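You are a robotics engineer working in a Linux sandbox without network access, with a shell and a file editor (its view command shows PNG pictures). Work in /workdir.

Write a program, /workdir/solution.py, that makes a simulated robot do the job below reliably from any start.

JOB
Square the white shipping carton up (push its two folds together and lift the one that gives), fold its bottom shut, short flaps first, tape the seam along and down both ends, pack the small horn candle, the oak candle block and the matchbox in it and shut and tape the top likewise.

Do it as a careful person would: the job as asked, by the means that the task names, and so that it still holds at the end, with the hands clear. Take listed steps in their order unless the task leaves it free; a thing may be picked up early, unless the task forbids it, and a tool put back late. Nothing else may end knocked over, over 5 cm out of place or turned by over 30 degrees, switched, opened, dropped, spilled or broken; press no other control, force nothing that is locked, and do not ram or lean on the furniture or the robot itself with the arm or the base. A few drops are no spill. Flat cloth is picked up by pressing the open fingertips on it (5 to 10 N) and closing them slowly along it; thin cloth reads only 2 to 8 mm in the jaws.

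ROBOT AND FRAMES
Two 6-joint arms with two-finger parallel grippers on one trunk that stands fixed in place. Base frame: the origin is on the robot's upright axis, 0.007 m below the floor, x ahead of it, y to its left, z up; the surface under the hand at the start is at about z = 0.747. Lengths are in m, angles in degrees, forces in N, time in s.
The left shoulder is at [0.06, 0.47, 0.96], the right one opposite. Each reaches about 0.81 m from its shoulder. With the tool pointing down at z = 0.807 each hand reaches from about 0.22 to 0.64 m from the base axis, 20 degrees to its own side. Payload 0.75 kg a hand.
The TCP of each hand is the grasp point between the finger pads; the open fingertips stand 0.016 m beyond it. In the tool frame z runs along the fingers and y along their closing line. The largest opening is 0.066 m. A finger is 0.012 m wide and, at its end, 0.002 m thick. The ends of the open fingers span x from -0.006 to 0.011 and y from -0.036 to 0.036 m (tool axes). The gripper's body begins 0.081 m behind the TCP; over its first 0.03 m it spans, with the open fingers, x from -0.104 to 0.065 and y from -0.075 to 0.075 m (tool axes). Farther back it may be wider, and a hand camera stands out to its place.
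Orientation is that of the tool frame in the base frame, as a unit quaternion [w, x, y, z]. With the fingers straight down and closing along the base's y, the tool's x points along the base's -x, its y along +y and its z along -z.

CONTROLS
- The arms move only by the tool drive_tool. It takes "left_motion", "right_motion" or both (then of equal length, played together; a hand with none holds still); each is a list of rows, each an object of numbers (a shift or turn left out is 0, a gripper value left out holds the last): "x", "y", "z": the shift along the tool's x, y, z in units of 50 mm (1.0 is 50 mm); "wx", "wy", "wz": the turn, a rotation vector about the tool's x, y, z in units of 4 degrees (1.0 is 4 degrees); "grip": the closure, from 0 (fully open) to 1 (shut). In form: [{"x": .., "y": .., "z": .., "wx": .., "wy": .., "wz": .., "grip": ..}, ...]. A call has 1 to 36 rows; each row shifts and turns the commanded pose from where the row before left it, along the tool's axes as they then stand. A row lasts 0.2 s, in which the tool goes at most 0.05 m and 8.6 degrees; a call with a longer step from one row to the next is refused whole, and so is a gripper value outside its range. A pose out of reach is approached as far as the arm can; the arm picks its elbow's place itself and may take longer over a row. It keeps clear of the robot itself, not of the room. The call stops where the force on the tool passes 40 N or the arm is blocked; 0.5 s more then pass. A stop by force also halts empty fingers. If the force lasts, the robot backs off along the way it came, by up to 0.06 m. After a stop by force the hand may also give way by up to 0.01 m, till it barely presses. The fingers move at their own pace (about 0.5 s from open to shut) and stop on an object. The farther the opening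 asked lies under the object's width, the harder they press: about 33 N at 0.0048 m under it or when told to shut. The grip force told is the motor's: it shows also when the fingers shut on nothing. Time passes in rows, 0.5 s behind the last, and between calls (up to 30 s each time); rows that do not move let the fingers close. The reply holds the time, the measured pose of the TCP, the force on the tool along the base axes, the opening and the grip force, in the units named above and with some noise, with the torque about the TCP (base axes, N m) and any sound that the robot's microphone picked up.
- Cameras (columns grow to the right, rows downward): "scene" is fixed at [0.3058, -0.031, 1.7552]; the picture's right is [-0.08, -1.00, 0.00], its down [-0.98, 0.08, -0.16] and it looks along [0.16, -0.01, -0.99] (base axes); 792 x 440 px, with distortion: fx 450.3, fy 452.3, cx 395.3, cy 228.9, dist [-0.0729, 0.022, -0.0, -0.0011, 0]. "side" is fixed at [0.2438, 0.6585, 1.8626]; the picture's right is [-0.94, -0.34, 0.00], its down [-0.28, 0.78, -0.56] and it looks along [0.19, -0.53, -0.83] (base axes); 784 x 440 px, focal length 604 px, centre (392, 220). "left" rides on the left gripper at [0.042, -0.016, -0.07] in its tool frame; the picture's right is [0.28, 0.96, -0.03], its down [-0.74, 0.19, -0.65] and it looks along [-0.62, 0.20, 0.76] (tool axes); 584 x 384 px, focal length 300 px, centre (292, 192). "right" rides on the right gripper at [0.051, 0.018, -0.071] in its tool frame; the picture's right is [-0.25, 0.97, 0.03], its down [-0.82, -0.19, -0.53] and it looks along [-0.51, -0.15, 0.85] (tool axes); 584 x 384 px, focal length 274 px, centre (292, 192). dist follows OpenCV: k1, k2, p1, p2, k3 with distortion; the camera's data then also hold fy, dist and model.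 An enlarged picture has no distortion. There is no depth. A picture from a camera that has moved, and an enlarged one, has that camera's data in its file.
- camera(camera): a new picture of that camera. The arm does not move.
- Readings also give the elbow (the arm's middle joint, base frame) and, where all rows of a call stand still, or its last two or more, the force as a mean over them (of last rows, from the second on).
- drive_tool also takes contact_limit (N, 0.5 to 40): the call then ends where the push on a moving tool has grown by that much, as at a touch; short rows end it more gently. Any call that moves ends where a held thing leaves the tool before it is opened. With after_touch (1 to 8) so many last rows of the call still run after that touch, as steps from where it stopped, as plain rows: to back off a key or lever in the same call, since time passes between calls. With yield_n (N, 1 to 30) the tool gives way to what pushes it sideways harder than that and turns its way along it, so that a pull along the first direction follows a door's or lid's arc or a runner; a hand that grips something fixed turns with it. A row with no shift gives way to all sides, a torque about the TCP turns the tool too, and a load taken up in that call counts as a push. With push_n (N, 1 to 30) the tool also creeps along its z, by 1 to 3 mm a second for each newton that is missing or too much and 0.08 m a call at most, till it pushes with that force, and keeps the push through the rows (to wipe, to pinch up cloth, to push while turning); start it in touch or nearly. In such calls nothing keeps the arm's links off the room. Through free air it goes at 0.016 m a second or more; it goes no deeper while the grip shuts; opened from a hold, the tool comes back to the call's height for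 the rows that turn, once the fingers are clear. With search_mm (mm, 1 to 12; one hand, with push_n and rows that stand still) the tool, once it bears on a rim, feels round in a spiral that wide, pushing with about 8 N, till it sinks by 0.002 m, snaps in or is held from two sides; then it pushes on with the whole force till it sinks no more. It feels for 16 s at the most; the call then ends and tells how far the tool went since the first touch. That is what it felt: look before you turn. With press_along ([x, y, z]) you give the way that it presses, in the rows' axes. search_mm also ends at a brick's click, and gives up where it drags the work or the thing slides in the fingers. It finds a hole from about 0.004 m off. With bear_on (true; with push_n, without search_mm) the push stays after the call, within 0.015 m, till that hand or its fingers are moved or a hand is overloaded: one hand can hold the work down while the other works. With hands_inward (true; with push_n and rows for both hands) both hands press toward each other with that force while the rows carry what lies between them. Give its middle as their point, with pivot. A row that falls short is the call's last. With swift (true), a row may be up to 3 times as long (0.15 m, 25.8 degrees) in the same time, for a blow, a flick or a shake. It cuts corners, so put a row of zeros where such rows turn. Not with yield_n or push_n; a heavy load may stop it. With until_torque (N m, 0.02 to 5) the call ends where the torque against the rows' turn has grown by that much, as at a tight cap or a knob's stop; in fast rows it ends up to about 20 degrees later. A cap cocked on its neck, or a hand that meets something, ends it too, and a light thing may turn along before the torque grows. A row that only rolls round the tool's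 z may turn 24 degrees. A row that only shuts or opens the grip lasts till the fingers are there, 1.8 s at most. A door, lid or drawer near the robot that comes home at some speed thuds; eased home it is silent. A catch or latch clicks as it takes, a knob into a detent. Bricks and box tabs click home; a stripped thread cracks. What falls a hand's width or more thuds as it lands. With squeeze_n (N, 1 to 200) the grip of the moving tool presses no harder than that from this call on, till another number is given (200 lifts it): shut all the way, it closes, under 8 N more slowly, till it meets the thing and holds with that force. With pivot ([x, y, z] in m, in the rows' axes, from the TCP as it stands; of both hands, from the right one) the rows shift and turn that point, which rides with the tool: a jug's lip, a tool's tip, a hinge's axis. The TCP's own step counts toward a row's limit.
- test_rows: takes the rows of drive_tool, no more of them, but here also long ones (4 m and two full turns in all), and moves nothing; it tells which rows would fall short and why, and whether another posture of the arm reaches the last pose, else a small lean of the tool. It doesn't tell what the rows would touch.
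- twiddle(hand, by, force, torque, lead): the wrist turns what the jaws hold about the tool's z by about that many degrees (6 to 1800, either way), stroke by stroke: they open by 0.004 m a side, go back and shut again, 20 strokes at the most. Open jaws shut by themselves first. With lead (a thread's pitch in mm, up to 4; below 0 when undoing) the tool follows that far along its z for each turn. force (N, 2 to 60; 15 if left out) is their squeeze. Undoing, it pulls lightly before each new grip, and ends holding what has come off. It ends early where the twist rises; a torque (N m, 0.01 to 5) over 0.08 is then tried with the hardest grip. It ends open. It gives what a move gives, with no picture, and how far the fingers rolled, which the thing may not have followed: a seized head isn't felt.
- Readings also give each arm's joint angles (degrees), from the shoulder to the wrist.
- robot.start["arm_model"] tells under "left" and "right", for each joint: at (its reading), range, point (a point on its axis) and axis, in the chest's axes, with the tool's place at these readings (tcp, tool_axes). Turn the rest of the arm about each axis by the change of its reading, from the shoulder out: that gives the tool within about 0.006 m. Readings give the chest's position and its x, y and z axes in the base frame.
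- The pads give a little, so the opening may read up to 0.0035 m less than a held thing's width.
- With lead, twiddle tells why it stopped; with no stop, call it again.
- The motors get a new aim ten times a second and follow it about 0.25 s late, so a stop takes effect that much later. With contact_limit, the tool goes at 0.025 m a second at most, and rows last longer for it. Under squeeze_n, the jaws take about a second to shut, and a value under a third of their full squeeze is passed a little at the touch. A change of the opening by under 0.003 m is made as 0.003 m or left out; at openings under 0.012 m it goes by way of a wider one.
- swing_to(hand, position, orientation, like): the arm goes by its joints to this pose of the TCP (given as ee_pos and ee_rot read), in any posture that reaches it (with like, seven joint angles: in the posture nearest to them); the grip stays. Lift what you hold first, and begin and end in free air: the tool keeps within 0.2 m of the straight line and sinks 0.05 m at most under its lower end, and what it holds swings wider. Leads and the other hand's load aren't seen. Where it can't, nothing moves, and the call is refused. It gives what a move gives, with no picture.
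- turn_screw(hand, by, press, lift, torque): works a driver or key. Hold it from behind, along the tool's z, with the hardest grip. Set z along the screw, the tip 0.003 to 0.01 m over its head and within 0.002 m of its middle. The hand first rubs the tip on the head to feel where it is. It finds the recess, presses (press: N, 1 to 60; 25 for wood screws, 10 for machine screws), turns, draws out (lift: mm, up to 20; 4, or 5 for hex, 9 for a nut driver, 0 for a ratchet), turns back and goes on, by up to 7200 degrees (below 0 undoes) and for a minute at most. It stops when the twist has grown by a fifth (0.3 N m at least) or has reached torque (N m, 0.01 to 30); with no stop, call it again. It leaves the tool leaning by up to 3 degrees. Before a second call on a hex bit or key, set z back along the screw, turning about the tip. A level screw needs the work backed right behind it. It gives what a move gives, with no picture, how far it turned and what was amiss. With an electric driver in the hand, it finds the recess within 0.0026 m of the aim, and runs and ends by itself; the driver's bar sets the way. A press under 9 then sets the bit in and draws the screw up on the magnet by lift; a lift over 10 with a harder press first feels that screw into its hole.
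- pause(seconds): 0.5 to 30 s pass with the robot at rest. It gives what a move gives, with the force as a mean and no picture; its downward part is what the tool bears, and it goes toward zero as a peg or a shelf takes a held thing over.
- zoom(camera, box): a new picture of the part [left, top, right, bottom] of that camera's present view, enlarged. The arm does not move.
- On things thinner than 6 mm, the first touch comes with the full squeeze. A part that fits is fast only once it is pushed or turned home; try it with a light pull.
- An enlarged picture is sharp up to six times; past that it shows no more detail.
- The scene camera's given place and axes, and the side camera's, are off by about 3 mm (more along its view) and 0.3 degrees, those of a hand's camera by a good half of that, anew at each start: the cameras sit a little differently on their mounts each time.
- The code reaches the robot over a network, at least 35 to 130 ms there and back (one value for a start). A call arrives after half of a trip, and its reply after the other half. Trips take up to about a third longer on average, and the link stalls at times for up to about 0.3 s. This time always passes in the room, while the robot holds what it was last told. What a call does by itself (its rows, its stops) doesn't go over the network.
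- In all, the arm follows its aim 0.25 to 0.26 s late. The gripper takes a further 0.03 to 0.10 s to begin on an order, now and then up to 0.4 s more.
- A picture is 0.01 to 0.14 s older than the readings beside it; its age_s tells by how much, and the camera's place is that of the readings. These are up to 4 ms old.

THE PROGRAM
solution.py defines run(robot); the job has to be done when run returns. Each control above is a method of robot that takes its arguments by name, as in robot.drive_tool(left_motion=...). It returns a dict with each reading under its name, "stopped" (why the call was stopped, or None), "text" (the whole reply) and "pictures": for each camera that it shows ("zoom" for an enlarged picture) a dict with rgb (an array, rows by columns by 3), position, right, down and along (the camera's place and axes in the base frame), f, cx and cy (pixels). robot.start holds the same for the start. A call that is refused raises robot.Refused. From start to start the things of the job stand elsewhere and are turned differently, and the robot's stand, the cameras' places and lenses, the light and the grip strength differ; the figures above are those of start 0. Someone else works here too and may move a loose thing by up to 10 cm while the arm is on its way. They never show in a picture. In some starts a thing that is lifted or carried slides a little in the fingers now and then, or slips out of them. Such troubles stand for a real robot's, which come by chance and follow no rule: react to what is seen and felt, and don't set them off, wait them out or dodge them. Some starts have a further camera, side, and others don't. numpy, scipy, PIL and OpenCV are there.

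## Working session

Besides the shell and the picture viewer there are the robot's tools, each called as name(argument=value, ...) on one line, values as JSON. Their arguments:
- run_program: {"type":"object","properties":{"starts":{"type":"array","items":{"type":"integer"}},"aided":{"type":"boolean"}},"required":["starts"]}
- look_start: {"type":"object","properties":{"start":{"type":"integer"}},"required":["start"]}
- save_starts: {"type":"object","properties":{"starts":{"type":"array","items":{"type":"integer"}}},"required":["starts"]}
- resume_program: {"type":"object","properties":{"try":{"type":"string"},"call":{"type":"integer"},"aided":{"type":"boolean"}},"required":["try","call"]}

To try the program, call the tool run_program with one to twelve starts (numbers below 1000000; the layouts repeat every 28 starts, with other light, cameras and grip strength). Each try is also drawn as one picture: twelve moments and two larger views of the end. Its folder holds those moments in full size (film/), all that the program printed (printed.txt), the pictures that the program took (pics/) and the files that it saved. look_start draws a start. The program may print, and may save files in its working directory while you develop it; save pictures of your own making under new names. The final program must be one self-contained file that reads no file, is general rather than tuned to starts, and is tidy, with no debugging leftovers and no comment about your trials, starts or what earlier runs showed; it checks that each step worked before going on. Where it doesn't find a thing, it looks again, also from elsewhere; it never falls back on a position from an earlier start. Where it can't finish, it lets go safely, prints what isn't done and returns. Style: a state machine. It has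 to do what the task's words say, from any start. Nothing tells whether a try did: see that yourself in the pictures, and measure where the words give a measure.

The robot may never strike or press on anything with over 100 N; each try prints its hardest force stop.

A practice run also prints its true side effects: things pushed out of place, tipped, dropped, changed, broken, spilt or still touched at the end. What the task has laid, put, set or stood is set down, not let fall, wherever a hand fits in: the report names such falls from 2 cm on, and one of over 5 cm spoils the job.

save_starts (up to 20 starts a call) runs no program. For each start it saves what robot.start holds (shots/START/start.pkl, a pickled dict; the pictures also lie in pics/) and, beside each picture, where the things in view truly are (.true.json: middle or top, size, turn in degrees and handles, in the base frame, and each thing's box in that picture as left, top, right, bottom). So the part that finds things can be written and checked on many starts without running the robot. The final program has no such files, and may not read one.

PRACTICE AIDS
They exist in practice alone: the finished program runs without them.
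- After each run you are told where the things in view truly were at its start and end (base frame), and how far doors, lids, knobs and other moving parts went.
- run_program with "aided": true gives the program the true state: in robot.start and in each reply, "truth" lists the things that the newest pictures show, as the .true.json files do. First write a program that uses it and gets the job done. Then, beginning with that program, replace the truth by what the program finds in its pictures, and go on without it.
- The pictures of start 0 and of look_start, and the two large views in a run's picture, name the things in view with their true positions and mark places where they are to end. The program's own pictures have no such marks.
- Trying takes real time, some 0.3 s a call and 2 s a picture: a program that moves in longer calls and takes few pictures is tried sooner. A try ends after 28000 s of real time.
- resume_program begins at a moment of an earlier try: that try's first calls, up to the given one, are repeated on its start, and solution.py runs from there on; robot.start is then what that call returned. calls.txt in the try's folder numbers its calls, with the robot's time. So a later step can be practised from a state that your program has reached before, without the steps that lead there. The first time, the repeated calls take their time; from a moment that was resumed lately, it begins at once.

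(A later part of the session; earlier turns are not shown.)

View /workdir/runs/087_start343/film.png

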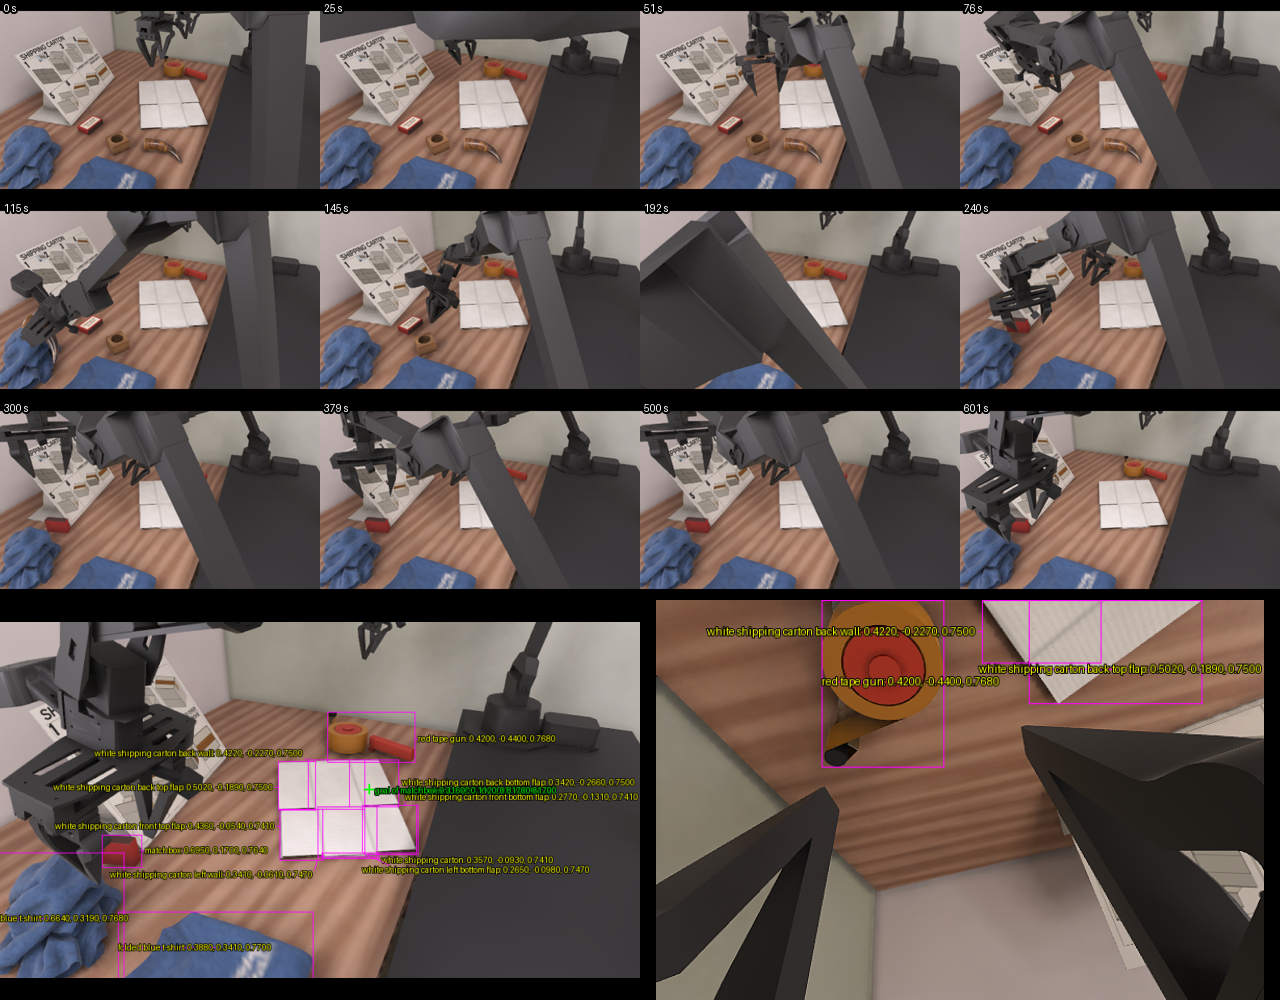

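```bash
cd /workdir && grep -n "^class \|^def \|    def " solution.py | awk -F: '{printf "%s:%s; ", $1, $2}' | sed 's/    def //g; s/def //g; s/(self[^;]*;/;/g' | cut -c1-9000; cat tools/picsat.py
```

```text
27:class Trouble(Exception); 33:vec(*values); 37:norm(v); 41:unit(v); 45:cos(degrees); 49:sin(degrees); 53:cross(a, b); 57:heading(degrees); 61:bearing(v); 65:wrap(degrees, period=360); 69:exp_rot(v); 73:log_rot(R); 77:turn(axis, degrees); 81:angle_between(R1, R2); 85:frame(z, x=None, y=None); 92:leaning(toward, lean); 97:level(v); 104:box_distance(points, boxes); 112:shadowed(points, rays, boxes); 121:ball_gap(a, b); 125:box_gap(balls, boxes); 154:placed(point, R, opening=None, force=ZERO, at=TIP); 159:swung(way, pivot, axis, degrees, step=ZERO); 164:backed(way, distance, step=ZERO); 169:ease(q); 174:rot_y(a); 179:rot_z(a); 185:hand_balls(opening); 198:class Arm; 201:__init__; 214:error; 218:error; 223:chain; 236:true_pose; 240:pose; 243:point; 247:postures; 266:solve; 269:plan; 284:balls; 295:ideal_hand; 302:give; 306:    torque(point, f); 319:aim; 325:take; 337:stand; 342:shifted; 355:strokes_round(corners, counts); 362:panel_strokes(); 372:class Flap(namedtuple('Flap', 'hinge out axis angle half')); 376:crease; 380:along; 384:normal; 387:point; 391:class Carton; 400:__init__; 405:lying(centre, yaw, corner); 408:moved; 411:nudged; 417:resting; 425:opened; 428:folded; 434:stood; 439:rolled; 442:tumbled; 449:lengthwise; 453:corners; 459:upper; 463:shut; 466:flap; 474:facing; 478:lid; 483:boxes; 497:faces; 503:outline; 506:visible; 524:ring(centre, radius, count); 530:rectangle(half_x, half_y, height, counts); 535:flanks(spine, eye, count); 545:class Thing; 562:__init__; 565:parts; 569:at; 573:ink; 577:balls; 581:box; 587:width; 590:outline; 593:visible; 596:grasp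; 605:carried; 609:gripped; 612:nudged; 617:class Horn(Thing); 624:parts; 630:class Block(Thing); 636:parts; 640:class Matchbox(Thing); 646:parts; 650:class Gun(Thing); 663:parts; 671:visible; 688:sample(image, pixels, outside=0); 694:class Stand; 697:__init__; 701:class View; 704:__init__; 721:place; 730:project; 740:mask; 754:shows; 762:blurred; 765:edges; 798:fit(views, build, sigma, spread); 807:misfit(values); 831:best_fit(fits); 835:calibrate(views, carton); 841:build(x); 850:fit_carton(views, carton, spread, loose=1.0, aloft=False); 860:best_carton(views, guesses); 870:refold(views, found); 881:upend(views, found, table); 891:tape_votes(views, middle, along, across); 908:cells(points); 913:disc(radius); 917:plan_pictures(views, height, blur=0.7); 924:peaks(scores, yaws, symmetry, apart); 935:paleness(views, height); 946:carton_places(views, carton, table); 964:find_flat(views, table); 970:fit_thing(views, thing, spread, lift=0.001); 975:refit(views, thing); 981:match_scores(views, strokes, ink, table, yaws); 1004:blot_scores(views, balls, table, region, yaws); 1023:search(views, kind, table, region); 1042:plan_tints(views, height, wood, share); 1059:outlines(region, smallest); 1065:class Ground; 1068:__init__; 1086:add; 1095:margin; 1108:blend(a, b, t); 1115:part(runs, first, last=None); 1119:closure(opening); 1123:class Body; 1126:__init__; 1135:other; 1138:take; 1144:wait; 1147:swing; 1160:anchor; 1166:move; 1187:sweep; 1201:wring; 1219:follow; 1235:play; 1263:settle; 1274:jaws; 1277:slack; 1288:route; 1292:    clear(q); 1297:    length(*path); 1300:    passable(*path); 1330:travel; 1334:retire; 1337:reach; 1343:    gap(arm); 1356:class Watch(Body); 1359:__init__; 1368:hand_views; 1373:room_views; 1391:viewpoints; 1402:tour; 1419:look_at; 1429:look_round; 1447:clutter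; 1452:past_carton; 1458:seek; 1465:find; 1481:see_thing; 1492:see_gun; 1497:    slid(x); 1506:see_carton; 1519:see_tape; 1528:        faces_tab(q); 1542:recognise; 1556:glance; 1574:class Hands(Watch); 1577:__init__; 1582:merit; 1597:headroom; 1602:choose; 1611:easiest; 1614:approach; 1623:        in_place(index); 1638:arrived; 1642:hover; 1647:descend; 1651:feel; 1661:grasp_run; 1665:pick; 1678:holds; 1681:check_grip; 1685:release; 1689:laying_run; 1693:put; 1704:put_back; 1709:dragging_run; 1717:drag; 1722:withdraw; 1724:    run(back, up, lean); 1732:let_go; 1772:class Job(Hands); 1775:__init__; 1780:attempt; 1784:tries; 1787:judge; 1806:recover; 1819:review; 1829:take_stock; 1839:handiness; 1843:clear; 1854:park; 1861:    takers(pose); 1871:    build(arm, *stance); 1887:parking_place; 1904:align; 1906:    handy(flat); 1910:    cost(flat); 1921:    build(share, across, *stance); 1926:        track(offset); 1937:spot; 1939:    room(there); 1947:opening_runs; 1955:    left(out=0.0, up=0.0, push=0, down=0); 1959:    right(angle, out=0.0, up=0.0, push=0, down=0); 1974:open_up; 1992:standing_merit; 1995:standing_run; 2001:    hold(pose, bend, steep, opening); 2018:standing_place; 2021:stand_up; 2037:    plumb(nearer); 2048:pinch; 2054:square; 2058:    build(lean); 2063:        ways(pose, higher=0.0, steeper=0, opening=0.0); 2084:leave; 2097:astray; 2100:bring; 2107:along_with; 2114:tow; 2115:    build(arm, side, end, lean); 2128:shove; 2130:    run(corner, lean); 2137:    build(left_lean, right_lean, between); 2144:upper_folds; 2147:fold_short; 2151:    run(arm); 2155:        way(angle, push=0, up=0.0); 2173:folding_run; 2177:    way(angle, push=0, back=0.0, up=0.0); 2186:fold_long; 2197:flaring_runs; 2198:    run(arm, nearer, lean); 2202:        way(angle, tilt, opening=0.0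, radius=0.052); 2212:flare; 2233:turning_runs; 2262:turn_over; 2286:    steadying(farther, end, lean); 2304:packing_run; 2317:pack; 2342:take_gun; 2347:rolling; 2353:stroke; 2361:outward_run; 2367:homeward_run; 2375:pressing_run; 2383:lay; 2397:tape; 2428:tidy; 2435:finish; 2440:give_up; 2453:run(robot); 
"""picsat.py RUN call...: the pictures of these calls of a clean run -> v/a.jpg"""
import sys,glob
from PIL import Image,ImageDraw
run=sys.argv[1]; calls=[l.split() for l in open(f'/workdir/runs/{run}/calls.txt')]
pc=[int(c[0]) for c in calls if c[-1] in('camera','zoom')]
fs=sorted([f for f in glob.glob(f'/workdir/runs/{run}/pics/*.png') if not f.split('/')[-1].startswith('000')],key=lambda f:int(f.split('/')[-1].split('_')[0]))
print(len(pc),len(fs)); ids=[int(a) for a in sys.argv[2:]]; w,h=440,260
W=Image.new('RGB',(4*w,h*((len(ids)+3)//4)))
    f=fs[pc.index(i)]; im=Image.open(f).convert('RGB').resize((w,h)); ImageDraw.Draw(im).text((4,4),f'{i} '+f.split('/')[-1],fill='yellow'); W.paste(im,(k%4*w,k//4*h))
W.save('/workdir/v/a.jpg',quality=88)
```

```bash
cd /workdir && sed -n 520,687p solution.py; sed -n 968,1105p solution.py
```

```text
PLAIN, DARK, RED, PALE, BROWN = ZERO, vec(-1, 0.3, 0), vec(0, 1, -0.2), vec(0.7, -0.7, 0), vec(-0.5, 1, -0.4)


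def ring(centre, radius, count):
    """Strokes anticlockwise round a level circle."""
    angles = np.linspace(0, 360, 5 * count, endpoint=False).reshape(count, 5, 1)
    return centre + radius * (X * cos(angles) + Y * sin(angles))


def rectangle(half_x, half_y, height, counts):
    corners = [(half_x * x, half_y * y, height) for x, y in ((-1, -1), (1, -1), (1, 1), (-1, 1))]
    return strokes_round(corners, counts * 2)


def flanks(spine, eye, count):
    """Strokes along both sides of a round body as the eye sees it; the spine's rows are (x, y, z, radius)."""
    curve = CubicSpline(np.linspace(0, 1, len(spine)), spine)
    steps = np.linspace(0.02, 0.98, 5 * count)
    points, radii = curve(steps)[:, :3], curve(steps)[:, 3:]
    side = np.cross(curve(steps, 1)[:, :3], eye - points)
    side *= radii / np.linalg.norm(side, axis=1)[:, None]
    return np.vstack([points + side, (points - side)[::-1]]).reshape(-1, 5, 3)


class Thing:
    """A loose thing. Its measures are in mm, from the spot on the table under its grasp."""

    name = ''
    symmetry = 360          # the turn after which it looks the same
    shell = None            # balls (x, y, z, radius) that fill it
    breadth = 0             # between the jaws
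    fingertips = 0, 0       # how far ahead of its spot and how high they take it
    turns = (0,)            # the ways round in which a hand can take it
    play = (10,)            # by how many degrees the open jaws may stand askew
    shy = 0                 # by how many mm for each such degree they then stay back
    standoff = 0.09, ZERO   # how far back along the fingers, and how much higher, the hand sets out
    sure = 0.58             # the support with which it counts as seen
    size_spread = 0.06
    squeeze, weight, balance = 12, 0.5, ZERO
    look_alikes = (0, 0), (0, -7), (0, 7)   # shifts along x and turns that a fit may mistake

    def __init__(self, centre, R, size=1.0):
        self.centre, self.R, self.size = centre, R, size

    def parts(self, eye):
        """Pairs of strokes and of how their inside differs in colour; the most telling first."""
        raise NotImplementedError

    def at(self, local):
        return self.centre + local @ self.R.T * (self.size / 1000)

    @cached_property
    def ink(self):
        return np.vstack([np.tile(ink, (len(strokes), 1)) for strokes, ink in self.parts(Z * 1000)])

    @cached_property
    def balls(self):
        return np.c_[self.at(self.shell[:, :3]), self.shell[:, 3] * self.size / 1000]

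    @property
    def box(self):
        centres, radii = self.shell[:, :3], self.shell[:, 3:]
        low, high = (centres - radii).min(axis=0), (centres + radii).max(axis=0)
        return Box(self.at((low + high) / 2), self.R, (high - low - 4) * self.size / 2000)

    @property
    def width(self):
        return self.breadth * self.size / 1000

    def outline(self, eye):
        return self.at(np.vstack([strokes for strokes, _ in self.parts((eye - self.centre) @ self.R * 1000)]))

    def visible(self, strokes, eye):
        return np.ones(len(strokes), bool)

    def grasp(self, turned, lean, roll=0):
        """The way point at which the open jaws stand round it."""
        askew = min((wrap(turned - square, 180) for square in self.turns), key=abs)
        toward, along = (heading(bearing(self.R[:, 0]) + turned - off) for off in (0, askew))
        opening = min(OPEN, self.width + 0.026)
        ahead, height = (vec(*self.fingertips) - [self.shy * max(0, abs(askew) - 8), 0]) / 1000
        return placed(self.centre + along * ahead + Z * (height + abs(sin(roll)) * (opening / 2 - 0.01)),
                      turn(toward, roll) @ leaning(toward, lean), opening)

    def carried(self, p, R):
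        """From a frame with this origin and these axes into the base frame."""
        return type(self)(p + R @ self.centre, R @ self.R, self.size)

    def gripped(self, p, R):
        return self.carried(-p @ R, R.T)

    def nudged(self, x):
        """Shifted by x[:3], turned by x[3] and grown by x[4]."""
        return type(self)(self.centre + x[:3], turn(Z, x[3]) @ self.R, self.size + x[4])


class Horn(Thing):
    name, breadth, fingertips, turns = 'horn candle', 35, (0, 7), (-8,)
    play = (20,)
    look_alikes = (0, 0), (0.014, 8), (-0.014, -8), (0.028, 16)
    shell = np.array([(42, -0.5, 22, 20), (20, -0.5, 20.5, 18.7), (0, 0.5, 18.5, 17.2), (-23.5, 5.5, 16.2, 14.8),
                      (-44, 16, 13.2, 12), (-59.3, 28.8, 10.2, 9.2), (-71.5, 44, 6.8, 6), (-80, 61, 3.5, 2.5)])

    def parts(self, eye):
        x, y, z, radius = self.shell[0]
        mouth = ring(ZERO, radius, 8) @ np.array([Y, Z, X]) + (x, y, z)
        return [(flanks(self.shell, eye, 9), DARK), (mouth[:4], PLAIN)]


class Block(Thing):
    name, symmetry, breadth, fingertips, turns = 'candle block', 90, 54, (10, 12), (0, 90, 180, 270)
    play = ()
    look_alikes = (0, 0), (0, 22), (0, 45), (0, -22)
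    shell = np.array([(x, y, 22, 15) for x in (-14, 14) for y in (-14, 14)])

    def parts(self, eye):
        return [(ring(Z * 36, 18.3, 12), DARK), (rectangle(27, 27, 36, [4, 4]), PLAIN)]


class Matchbox(Thing):
    name, symmetry, breadth, fingertips, turns = 'matchbox', 180, 48, (-8, 7), (0, 180)
    play, shy = (10, 23), 0.85
    look_alikes = (0, 0), (0, -7), (0, 7), (0.012, 0), (-0.012, 0)
    shell = np.array([(x, y, 11, 13) for x in (-27, -9, 9, 27) for y in (-13, 13)])

    def parts(self, eye):
        return [(rectangle(32, 19, 22, [5, 3]), PALE), (rectangle(37.5, 24, 22, [4, 3]), PLAIN)]


class Gun(Thing):
    """The tape gun lies on its side plate; x runs from its handle toward its roller."""

    name, breadth, fingertips, size_spread = 'tape gun', 24, (10, 11), 0.001
    squeeze, weight, balance = 200, 4.5, vec(62, 5, 29)
    lean = 38   # so taken, the handle's tail bears on the hand and the gun cannot droop
    standoff = 0.04, Z * 0.04   # a wall may stand behind the handle
    roll, roller = vec(77, 27, 0), vec(183.5, -34, 0)
    shell = np.array([(x, 0, 29, 16) for x in range(-97, 12, 20)]
                     + [(77 + 29 * cos(a), 27 + 29 * sin(a), 29, 27) for a in range(0, 360, 45)]
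                     + [(x, y, z, 13) for x, y in ((183, -34), (165, -45), (160, -15)) for z in (15, 43)]
                     + [(134, -13, 29, 25), (97, -28, 29, 20)])

    def parts(self, eye):
        view = unit((eye - Z * 29) * (Y + Z))
        handle = flanks([(x, 0, 29, 6 + 6 * abs(view[2]) + 11 * abs(view[1])) for x in (-106, 8)], eye, 7)
        drums = [flanks([(*centre + Z * z, radius) for z in (8, 50)], eye, 2)
                 for centre, radius in ((self.roll, 54), (self.roller, 12))]
        return [(ring(self.roll + Z * 53, 37.5, 14), RED), (handle, RED), (np.vstack(drums), PLAIN),
                (ring(self.roll + Z * 53, 54, 14), PLAIN), (ring(self.roller + Z * 53, 12, 6), DARK)]

    def visible(self, strokes, eye):
        """Seen edge-on or from the side plate, the hub and the far halves of the rims are hidden."""
        facing = np.sum(np.cross(strokes[:, -1] - strokes[:, 0], self.R[:, 2]) * (eye - strokes[:, 2]), axis=1) > 0
        facing[:14], facing[14:-20] = False, True
        return facing | (unit(eye - self.at(self.roll + Z * 53)) @ self.R[:, 2] > 0.1)


GOODS = Horn, Block, Matchbox


# ---------------------------------------------------------------- seeing

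# Turns log RGB into brightness and two colour channels. Colour counts more, as shadows leave it alone.
CONTRAST = np.array([[1 / 3, 1 / 3, 1 / 3], [1.3, -1.3, 0], [0.6, 0.6, -1.2]], np.float32)
LOGARITHM = np.log(np.arange(256, dtype=np.float32) + 14)




def fit_thing(views, thing, spread, lift=0.001):
    views = [view for view in views if view.shows(thing.balls[None, :, :3]).any()] or views[:1]
    return fit(views, thing.nudged, [spread * 2, spread * 2, lift, 15, thing.size_spread], spread)


def refit(views, thing):
    """The best of the fits from the thing's pose and from those that look much like it."""
    return best_fit(fit_thing(views, thing.nudged([*thing.R[:, 0] * slide, turned, 0]), 0.004)
                    for slide, turned in thing.look_alikes)


def match_scores(views, strokes, ink, table, yaws):
    """How well level strokes match the views at each yaw and each spot of the plan."""
    total, weight = 0, 1.0
    for colours, shown in plan_pictures(views, table + strokes[..., 2].mean()):
        inked = cv2.morphologyEx(colours @ ink.astype(np.float32), cv2.MORPH_CLOSE, disc(0.006))
        slope = np.stack(np.gradient(cv2.GaussianBlur(inked, (0, 0), 0.9)))
        shown = cv2.erode(shown, disc(0.009))
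        total = total + slope * shown / (np.hypot(*slope) + 0.06)
        weight = weight + shown
    slopes = total / weight
    inward = np.cross(Z, strokes[:, -1] - strokes[:, 0])
    inward = np.repeat(inward / np.linalg.norm(inward, axis=1)[:, None], 5, axis=0)
    half = int(np.linalg.norm(strokes, axis=2).max() / CELL) + 2
    scores = []
    for yaw in yaws:
        Q = turn(Z, yaw)
        stencil = np.zeros((2 * half + 1, 2 * half + 1, 2), np.float32)
        spots = np.round(strokes.reshape(-1, 3) @ Q.T / CELL).astype(int) + half
        np.add.at(stencil, (spots[:, 0], spots[:, 1]), (inward @ Q.T)[:, :2] / len(inward))
        scores.append(sum(cv2.filter2D(slopes[k], -1, stencil[..., k]) for k in (0, 1)))
    return np.array(scores, np.float32)


def blot_scores(views, balls, table, region, yaws):
    """How well a round body matches what is darker and redder than the wood, at each yaw and spot of the plan."""
    shades = [np.zeros(region.shape, np.float32)]
    for colours, shown in plan_pictures(views, table + balls[:, 2].mean()):
        if shown[region].sum() > 1000:
            brown = colours @ BROWN.astype(np.float32)
            shades.append(np.where(shown > 0, brown - np.median(brown[region & (shown > 0)]), np.float32(9)))
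    shades = np.sort(shades, axis=0)
    shade = np.take_along_axis(shades, np.sum(shades < 9, axis=0)[None] // 2, axis=0)[0].clip(0, 0.4) * region
    offsets = np.stack(np.mgrid[-42:43, -42:43], -1).reshape(-1, 2) * CELL
    spine = CubicSpline(np.linspace(0, 1, len(balls)), balls)(np.linspace(0.1, 1, 30))
    scores = []
    for yaw in yaws:
        beyond = (cdist(offsets @ turn(Z, yaw)[:2, :2], spine[:, :2]) - spine[:, 3]).min(axis=1).reshape(85, 85)
        inside, around = beyond < 0, (beyond > 0.003) & (beyond < 0.02)
        scores.append(cv2.filter2D(shade, -1, inside / inside.sum() - around / around.sum()))
    return np.array(scores)


def search(views, kind, table, region):
    """The best fit of a thing of this kind within a region of the plan."""
    model = kind(ZERO, np.eye(3))
    yaws = np.arange(0, kind.symmetry, 9)
    if kind is Horn:
        scores = blot_scores(views, model.balls, table, region, yaws)
    else:
        parts = model.parts(Z * 9000)
        scores = sum(match_scores(views, strokes / 1000, ink, table, yaws)
                     for strokes, ink in parts if ink is parts[0][1])
    found = []
    for centre, yaw in itertools.islice(peaks(scores * region, yaws, kind.symmetry, 46), 60):
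        rough = fit_thing(views, kind(centre + Z * table, turn(Z, yaw)), 0.006)
        found.append(refit(views, rough.shape) if rough.support > 0.3 else rough)
        if found[-1].support > kind.sure:
            break
    return best_fit(found)


def plan_tints(views, height, wood, share):
    """How the colour of a level plane differs from the table's, which is seen in the region `wood`.

    Of the views of each spot, that one counts which has this share of them nearer to the table's colour.
    """
    pictures = list(zip(views, plan_pictures(views, height)))
    tints = []
    for view, (colours, shown) in pictures:
        samples = np.vstack([c[(s > 0) & wood] for v, (c, s) in pictures if v.carrier is view.carrier])
        if len(samples) > 200:
            tints.append(np.where(shown[..., None] > 0, colours[..., 1:] - np.median(samples[:, 1:], axis=0), 9))
    tints = np.array(tints)
    order = np.argsort(np.linalg.norm(tints, axis=3), axis=0)
    pick = np.take_along_axis(order, (np.sum(tints[..., 0] < 9, axis=0)[None] * share).astype(int), axis=0)
    return cv2.medianBlur(np.take_along_axis(tints, pick[..., None], axis=0)[0].astype(np.float32), 3)


def outlines(region, smallest):
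    """The outlines of those patches of a region that a disc of this radius fits into."""
    opened = cv2.morphologyEx(region.astype(np.uint8), cv2.MORPH_OPEN, disc(smallest))
    return cv2.findContours(opened, cv2.RETR_EXTERNAL, cv2.CHAIN_APPROX_SIMPLE)[0]


class Ground:
    """Where the table is bare, or will be once the loose things are gone, where it is plain, and where shirts lie."""

    def __init__(self, views, table, flat):
        beside = box_distance(PLAN.reshape(-1, 3) + Z * table, flat.boxes).reshape(PLAN.shape[:2])
        wood = (beside > 0.015) & (beside < 0.085)
        tint = plan_tints(views, table, wood, 0.34)
        self.plain = (cv2.morphologyEx(tint, cv2.MORPH_GRADIENT, disc(0.075)).max(axis=2) < 0.3) & (tint[..., 0] < 9)
        self.bare, cloth = np.zeros((2, *wood.shape), np.uint8)
        patches = outlines((np.linalg.norm(tint, axis=2) < 0.3) | (beside < 0.008), 0.006)
        cv2.drawContours(self.bare, [max(patches, key=cv2.contourArea)], 0, 1, cv2.FILLED)
        blue = plan_tints(views, table + 0.04, wood, 0.5) @ [0.3, -1]
        for patch in outlines(blue > 0.75 * np.percentile(blue, 99), 0.006):
            if cv2.contourArea(patch) * CELL ** 2 > 0.004:
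                cv2.fillConvexPoly(cloth, cv2.convexHull(patch), 1)
        self.bare[cloth > 0] = 0
        heaps = PLAN[::5, ::5][cv2.erode(cloth, disc(0.006))[::5, ::5] > 0] + Z * (table + 0.025)
        self.heaps = np.c_[heaps, np.full(len(heaps), 0.02)]
        self.room = None
        self.add([])

    def add(self, things):
        """Counts the places of these loose things as bare."""
        for thing in things:
            for ball in thing.balls:
                centre = cells(ball[:3]).astype(int).tolist()
                cv2.circle(self.bare, centre, int((ball[3] + 0.012) / CELL), 1, cv2.FILLED)
        inside, outside = (cv2.distanceTransform(part, cv2.DIST_L2, 5) for part in (self.bare, 1 - self.bare))
        self.room = (inside - outside) * CELL

    def margin(self, points):
        """How far the points lie inside the bare part."""
        return sample(self.room, cells(points)[None], -0.1)[0]


# ---------------------------------------------------------------- moving

PLATFORM = Box(vec(-0.33, 0, 0.33), np.eye(3), vec(0.5, 1, 0.5))
CLUTTER = 0.075   # nothing that lies on the table is higher
OUTSIDE = -0.56   # the right arm does not swing out beyond its shoulder
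BACK = 0.67       # tall things stand at the back of the table
```

```bash
cd /workdir && sed -n 1105,1492p solution.py
```

```text
BACK = 0.67       # tall things stand at the back of the table


def blend(a, b, t):
    """The way point at the fraction t from a to b; b's point `at` goes straight."""
    R = a.R @ exp_rot(log_rot(a.R.T @ b.R) * t)
    point = (a.p + a.R @ b.at) * (1 - t) + (b.p + b.R @ b.at) * t
    return placed(point, R, b.opening, a.force * (1 - t) + b.force * t, b.at)


def part(runs, first, last=None):
    return {arm: run[first:last] for arm, run in runs.items()}


def closure(opening):
    return float(np.clip(1 - opening / OPEN, 0, 1))


class Body:
    """Turns way points into rows and plays them."""

    def __init__(self, robot):
        self.robot = robot
        self.left, self.right = self.arms = Arm('left'), Arm('right')
        self.table = 0.742   # a first guess at its height, till the cameras have measured it
        self.carton, self.heard = None, ''
        self.take(robot.start)
        for arm in self.arms:
            arm.stand()

    def other(self, arm):
        return self.right if arm is self.left else self.left

    def take(self, reply):
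        if 'left_ee_pos' in reply:
            for arm in self.arms:
                arm.take(reply)
        return reply

    def wait(self, seconds):
        self.take(self.robot.pause(seconds=seconds))

    def swing(self, arm, q):
        """Goes to a posture close by, by the joints; tells whether the robot did so."""
        p, R = arm.aim(q, ZERO, TIP)
        x, y, z, w = Rotation.from_matrix(R).as_quat()
        try:
            self.take(self.robot.swing_to(
                hand=arm.name, position=p.tolist(), orientation=[float(v) for v in (w, x, y, z)],
                like=np.insert(np.degrees(q), 2, 0).tolist()))
        except self.robot.Refused:
            return False
        arm.command = p, R
        return True

    def anchor(self, arm):
        """Gives the arm a commanded pose that is known exactly."""
        arm.stand()
        if not self.swing(arm, arm.q):
            arm.command = arm.read_pose

    def move(self, ways, speed=0.14, spin=30, rest=0, **options):
        """Takes the arms in `ways` through their way points, in step with each other."""
        ways = {arm: w if isinstance(w, list) else [w] for arm, w in ways.items()}
        steps = {arm: [(arm.q, arm.way)] for arm in ways}
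        for i in range(max(map(len, ways.values()))):
            legs = {arm: (steps[arm][-1][1], w[min(i, len(w) - 1)]) for arm, w in ways.items()}
            seconds = max(max(norm(b.p - a.p) / speed, norm(b.p - a.p + (b.R - a.R) @ b.at) / speed,
                              angle_between(a.R, b.R) / spin, norm(b.force - a.force) / 20)
                          for a, b in legs.values())
            count = max(1, int(np.ceil(seconds / 0.2 - 0.05)))
            for arm, (a, b) in legs.items():
                for k in range(count):
                    way = blend(a, b, (k + 1) / count)
                    q = arm.solve(way, steps[arm][-1][0])
                    if q is None or abs(q[4]) > 0.3 and np.abs(q - steps[arm][-1][0]).max() > 1.6:
                        raise Trouble('the %s hand cannot reach %s' % (arm.name, np.round(way.p, 3)))
                    steps[arm].append((q, way))
        self.play({arm: s[1:] + s[-1:] * rest for arm, s in steps.items()}, **options)
        for arm in ways:
            arm.q = arm.solve(arm.way, arm.read)

    def sweep(self, arm, path, opening):
        """Takes the arm through a list of postures."""
        steps, last = [], arm.q
        pace = 1 if arm.grip is None else 0.6
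        for a, b in zip([arm.q] + path, path):
            count = int(np.degrees(np.abs(b - a).max()) * 2) + 1
            for k in range(1, count + 1):
                q = a + (b - a) * k / count
                (p, R), (p0, R0) = arm.true_pose(q), arm.true_pose(last)
                if k == count or max(norm(p - p0) / 0.03, angle_between(R, R0) / 6.3, max(abs(q - last)) / 0.16) > pace:
                    steps.append((q, Way(p, R, opening)))
                    last = q
        self.follow(arm, steps)

    def wring(self, arm, run):
        """Turns the wrist over into the posture for a run, while the point `at` goes straight to where that begins."""
        path, at = arm.plan(run)[1], run[0].at
        if not path:
            raise Trouble('the work is out of reach')
        steps, q = [], arm.q
        for t in np.linspace(0, 1, 8 + int(np.abs(path[0] - arm.q).max() / 0.15))[1:]:
            target = blend(arm.way, run[0], min(1, 3 * t))
            q = np.r_[q[:3], (arm.q + (path[0] - arm.q) * t)[3:]]
            for _ in range(4):
                p, R = arm.true_pose(q)
                point, (joints, axes) = p + R @ at, arm.chain(q)[2:]
                q[:3] += np.linalg.solve(np.cross(axes[:3], point - joints[:3]).T, target.p + target.R @ at - point)
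            steps.append((q, Way(*arm.true_pose(q), at=at)))
            if angle_between(R, target.R) > 75:
                raise Trouble('the wrist cannot be turned over in place')
        self.follow(arm, steps)

    def follow(self, arm, steps):
        """Plays steps in free air, and swings by the joints over those with a straight wrist."""
        skipped = []
        for straight, group in itertools.groupby(steps, lambda step: abs(step[0][4]) < 0.1 and step is not steps[-1]):
            group = list(group)
            if straight:
                skipped = group
                continue
            if skipped and not self.swing(arm, group[0][0]):
                for q, _ in skipped + group[:1]:
                    self.swing(arm, q)
            self.play({arm: group})
        if np.abs(arm.read - arm.q).max() > 0.6:
            self.anchor(arm)
            raise Trouble('the %s arm took another posture' % arm.name)

    def play(self, steps, **options):
        """Plays (posture, way point) steps."""
        rows = {arm: [] for arm in steps}
        for i in range(len(next(iter(steps.values())))):
            aims = {arm: arm.aim(s[i][0], s[i][1].force, s[i][1].at) for arm, s in steps.items()}
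            parts = 1 + int(max(max(norm(p - arm.command[0]) / 0.049, angle_between(R, arm.command[1]) / 8.5)
                                for arm, (p, R) in aims.items()))
            for arm, (p, R) in aims.items():
                p0, R0 = arm.command
                spin = log_rot(R0.T @ R) / parts
                arm.command, arm.way = (p, R), steps[arm][i][1]
                for k in range(parts):
                    shift = (R0 @ exp_rot(spin * k)).T @ (p - p0) / parts
                    values = np.r_[shift / 0.05, np.degrees(spin) / 4].tolist()
                    row = dict(zip(('x', 'y', 'z', 'wx', 'wy', 'wz'), values))
                    if arm.way.opening is not None:
                        row['grip'] = closure(arm.way.opening)
                    rows[arm].append(row)
        self.heard = ''
        for first in range(0, len(next(iter(rows.values()))), 36):
            motions = {arm.name + '_motion': r[first:first + 36] for arm, r in rows.items()}
            reply = self.take(self.robot.drive_tool(**motions, **options))
            self.heard += reply['text'].partition('heard:')[2].split('\n')[0]
            if reply['stopped'] or 'out of reach' in reply['text']:
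                for arm in self.arms:
                    self.anchor(arm)
                raise Trouble(reply['stopped'] or 'a pose was out of reach')

    def settle(self, *arms, within=0.0015):
        """Takes out what the free arms still lie off their way points."""
        for _ in range(2):
            off = [arm for arm in arms if norm(arm.point(arm.way.at) - arm.way.p - arm.way.R @ arm.way.at) > within]
            if not off:
                return
            for arm in off:
                arm.bias = np.clip(arm.bias + 0.8 * (arm.read - arm.q), -0.02, 0.02)
                arm.q = arm.read
            self.move({arm: arm.way for arm in off})

    def jaws(self, opening, *arms, **options):
        self.move({arm: arm.way._replace(opening=opening) for arm in arms}, rest=1, **options)

    def slack(self, arm, q):
        """The room that a posture has to spare toward each thing that a travelling arm keeps off."""
        other, balls = self.other(arm), arm.balls(q)
        return vec(box_gap(balls[7:], [PLATFORM]) - 0.015,
                   np.min(balls[:, 2] - balls[:, 3]) - self.table - CLUTTER,
                   np.min(balls[:, 1] - balls[:, 3]) - OUTSIDE,
                   BACK - np.max(balls[:, 0] + balls[:, 3]),
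                   box_gap(balls, self.carton and self.carton.boxes) - 0.025,
                   ball_gap(balls, other.balls(other.q)) - 0.03,
                   ball_gap(balls[:10], balls[14:]) - 0.005)

    def route(self, arm, goal):
        """Postures by which the arm gets to the posture `goal` without touching anything."""
        ends = [(arm.balls(q), self.slack(arm, q)) for q in (arm.q, goal)]

        def clear(q):
            balls = arm.balls(q)
            needed = np.min([slack + 0.12 * np.abs(balls - end).max() for end, slack in ends], axis=0)
            return np.all(self.slack(arm, q) > np.minimum(needed, 0) - 0.004)

        def length(*path):
            return sum(np.abs(arm.balls(a) - arm.balls(b)).max() + 0.05 * norm(a - b) for a, b in zip(path, path[1:]))

        def passable(*path):
            return all(clear(a + (b - a) * t) for a, b in zip(path, path[1:])
                       for t in np.linspace(0, 1, int(length(a, b) / 0.02) + 3)[1:-1])

        if passable(arm.q, goal):
            return [goal]
        dice = np.random.default_rng(0)
        trees, routes = ([[arm.q]], [[goal]]), []
        for attempt in range(600):
            a, b = (tree[dice.integers(len(tree))][-1] for tree in trees)
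            near = a + (b - a) * np.clip(dice.uniform(-0.4, 1.4), 0, 1)
            p, R = arm.true_pose(near)
            spread = min(0.05 + attempt / 500, 0.15)
            via = arm.solve(Way(p + (dice.normal(size=3) * 0.7 + Z * 0.7 - R[:, 2] * 0.5) * spread,
                                exp_rot(dice.normal(size=3) * spread * 2.5) @ R), near)
            if via is None or not clear(via):
                continue
            links = []
            for tree in trees:
                nearest = tree[:1] + sorted(tree[1:], key=lambda path: norm(path[-1] - via))[:3]
                link = next((path + [via] for path in nearest if passable(path[-1], via)), None)
                if link:
                    tree.append(link)
                    links.append(link)
            if len(links) == 2:
                routes.append(links[0] + links[1][-2::-1])
            if len(routes) > 5 - attempt / 15 and routes:
                return min(routes, key=lambda path: length(*path))[1:]
        raise Trouble('the %s arm finds no free way' % arm.name)

    def travel(self, arm, goal, opening=None):
        arm.bias = np.zeros(6)
        self.sweep(arm, self.route(arm, goal), opening)

    def retire(self, arm):
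        self.travel(arm, arm.postures(Way(vec(0.4, -0.4 * arm.sign, 1.02), leaning(X, 15)))[0])

    def reach(self, runs):
        """Takes the arms through free air to where their runs begin, in postures that suit the whole runs."""
        paths = {arm: arm.plan(run)[1] for arm, run in runs.items()}
        if not all(paths.values()):
            raise Trouble('the work is out of reach')

        def gap(arm):
            other = self.other(arm)
            return min(ball_gap(arm.balls(q), other.balls(other.q)) for q in paths[arm][:1 if other in runs else None])

        order = sorted(runs, key=gap, reverse=True)
        if gap(order[0]) < 0.06 and not self.other(order[0]).busy:
            self.retire(self.other(order[0]))
        for arm in order:
            self.travel(arm, paths[arm][0], runs[arm][0].opening)


# ---------------------------------------------------------------- looking

class Watch(Body):
    """Takes pictures and keeps track of where things are."""

    def __init__(self, robot):
        super().__init__(robot)
        self.stands = {name: Stand() for name in robot.start['pictures'] if name in ('scene', 'side')}
        carriers = dict(self.stands, left=self.left, right=self.right)
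        self.survey = [View(picture, carriers[name], self.arms) for name, picture in robot.start['pictures'].items()]
        self.mounts = {view.carrier: view.mount for view in self.survey}
        self.ground, self.sighting = None, []
        self.things, self.lost = {}, {}   # by their kinds: where things lie, and where they left a hand

    def hand_views(self, *arms):
        self.wait(0.5)
        return [View(self.take(self.robot.camera(camera=arm.name))['pictures'][arm.name], arm, self.arms)
                for arm in arms]

    def room_views(self, target=None, radius=0.2):
        """Pictures from the fixed cameras, enlarged round the target if there is one."""
        views = []
        for name, stand in self.stands.items():
            if target is None:
                views.append(View(self.take(self.robot.camera(camera=name))['pictures'][name], stand, self.arms))
                continue
            whole = next(view for view in self.survey if view.carrier is stand)
            size = vec(*whole.rgb.shape[1::-1])
            half = size * min(0.5, radius * whole.focal[1] / norm(target - whole.place()) / size[1])
            middle = whole.project(target)
            if np.all(np.abs(middle - size / 2) < size / 2):
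                middle = np.clip(middle, half, size - half)
                box = np.r_[middle - half, middle + half].astype(int).tolist()
                reply = self.take(self.robot.zoom(camera=name, box=box))
                views.append(View(reply['pictures']['zoom'], stand, self.arms))
        return views

    def viewpoints(self, arm, target, distance, lean, spare=0.0):
        """The free postures from which the arm's camera sees the target past its fingers, the best first."""
        position, axes = self.mounts[arm]
        gaze = unit(axes[:, 2] - 0.22 * axes[:, 1])
        options = itertools.product((0, 0.08, 0.16, 0.24), (0, -17, 17, 32), range(-165, 180, 15))
        for farther, steeper, aside in sorted(options, key=lambda o: o[0] / 0.08 + abs(o[1]) / 25 + abs(o[2]) / 150):
            R = leaning(heading(bearing(target - arm.shoulder) + aside), lean + steeper)
            easy, path = arm.plan([Way(target - R @ (position + gaze * (distance + farther)), R)])
            if easy > 0 and path[0][4] > 0 and self.slack(arm, path[0]).min() > spare:
                yield path[0]

    def tour(self, arm, target, count, distance=0.28):
        """So many pictures of the target, from poses as different as they can be."""
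        postures = np.array(list(itertools.islice(self.viewpoints(arm, target, distance, 0, 0.025), count ** 2 * 2)))
        if not len(postures):
            return []
        weights = vec(2, 2, 2, 1.5, 1.5, 0.7)
        chosen = [int(np.argmin(np.linalg.norm(postures - np.median(postures, axis=0), axis=1)))]
        while len(chosen) < min(count, len(postures)):
            chosen.append(int(cdist(postures * weights, postures[chosen] * weights).min(axis=1).argmax()))
        views = []
        while chosen:
            nearest = min(chosen, key=lambda i: np.abs(postures[i] - arm.q).max())
            chosen.remove(nearest)
            self.travel(arm, postures[nearest], OPEN)
            views += self.hand_views(arm)
        return views

    def look_at(self, target, distance, lean):
        """Pictures of the target from the fixed cameras and from each free hand."""
        arms = []
        for arm in sorted(self.arms, key=lambda arm: norm(arm.way.p - target)):
            posture = None if arm.busy else next(self.viewpoints(arm, target, distance, lean), None)
            if posture is not None:
                self.travel(arm, posture, OPEN)
                arms.append(arm)
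        return self.hand_views(*arms) + self.room_views(target)

    def look_round(self):
        """Finds the flat carton, and by it the table's height and the errors of arms and cameras."""
        middle = find_flat(self.survey, self.table)[0].centre
        self.survey += self.tour(self.left, vec(0.48, 0.6, self.table), 2, 0.36)
        self.survey += self.tour(self.right, middle, 6)
        self.survey += self.tour(self.right, middle - Y * 0.28, 2, 0.33)
        self.survey += self.room_views()
        self.survey += self.tour(self.left, middle + Y * 0.3 + X * 0.03, 3)
        self.survey += self.tour(self.left, middle + Y * 0.08, 5)
        flats = find_flat(self.survey, self.table)
        found = calibrate(self.survey, max(flats, key=lambda flat: calibrate(self.survey, flat).support))
        if found.support < 0.4:
            raise Trouble('the flat carton is not to be seen')
        self.carton, self.table = found.shape, found.shape.centre[2] - FLAT_HEIGHT
        self.ground = Ground(self.survey, self.table, self.carton)
        for arm in self.arms:
            arm.way = Way(*arm.true_pose(arm.q))

    def clutter(self, but=None):
        """Balls that fill the loose things on the table."""
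        return np.vstack([vec(9, 9, 9, 0), self.ground.heaps]
                         + [thing.balls for kind, thing in self.things.items() if kind is not but])

    def past_carton(self, views):
        """The views, told that the carton hides what lies behind it."""
        for view in views:
            view.screens = self.carton.boxes
        return views

    def seek(self, views, kind, region):
        """Searches a region of the plan, beside the carton and the other things."""
        points = PLAN[region] + Z * (self.table + 0.006)
        region[region] = ((box_distance(points, self.carton.boxes) > 0.006)
                          & (cdist(points[:, :2], self.clutter(kind)[:, :2]).min(axis=1) > 0.03))
        return search(views, kind, self.table, region)

    def find(self, kind, near=None):
        """Finds a thing anywhere on the table, or near where it was, from more and more sides."""
        if near is None:
            views, region = list(self.survey), self.ground.room > (-0.04 if kind is Gun else 0.005)
        else:
            views = self.past_carton(self.look_at(near, 0.3, 0))
            region = np.linalg.norm(PLAN - level(near), axis=2) < 0.17
        for count in (2, 3, 0):
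            found = self.seek(views, kind, region)
            if found.support > kind.sure * (1 if count else 0.75):
                self.things[kind] = found.shape
                return
            target = found.shape.centre if near is None else near
            views += self.past_carton(self.tour(self.left if target[1] > 0 else self.right, target, count, 0.25))
        raise Trouble('the %s is not to be seen' % kind.name)

    def see_thing(self, kind, arm):
        """Tells from close by whether a thing still lies about where it was."""
        thing = self.things[kind]
        views = self.hand_views(arm) + self.past_carton(self.room_views(thing.box.centre, 0.16))
        found = best_fit(fit_thing(views, thing.nudged([*thing.R @ step, 0, 0]), 0.004)
                         for step in (ZERO, X * 0.012, -X * 0.012, Y * 0.008, -Y * 0.008))
        seen = found.support > 0.5 and found.count >= 8
        if seen:
            self.things[kind] = found.shape
        return seen

    def see_gun(self, arm):
```

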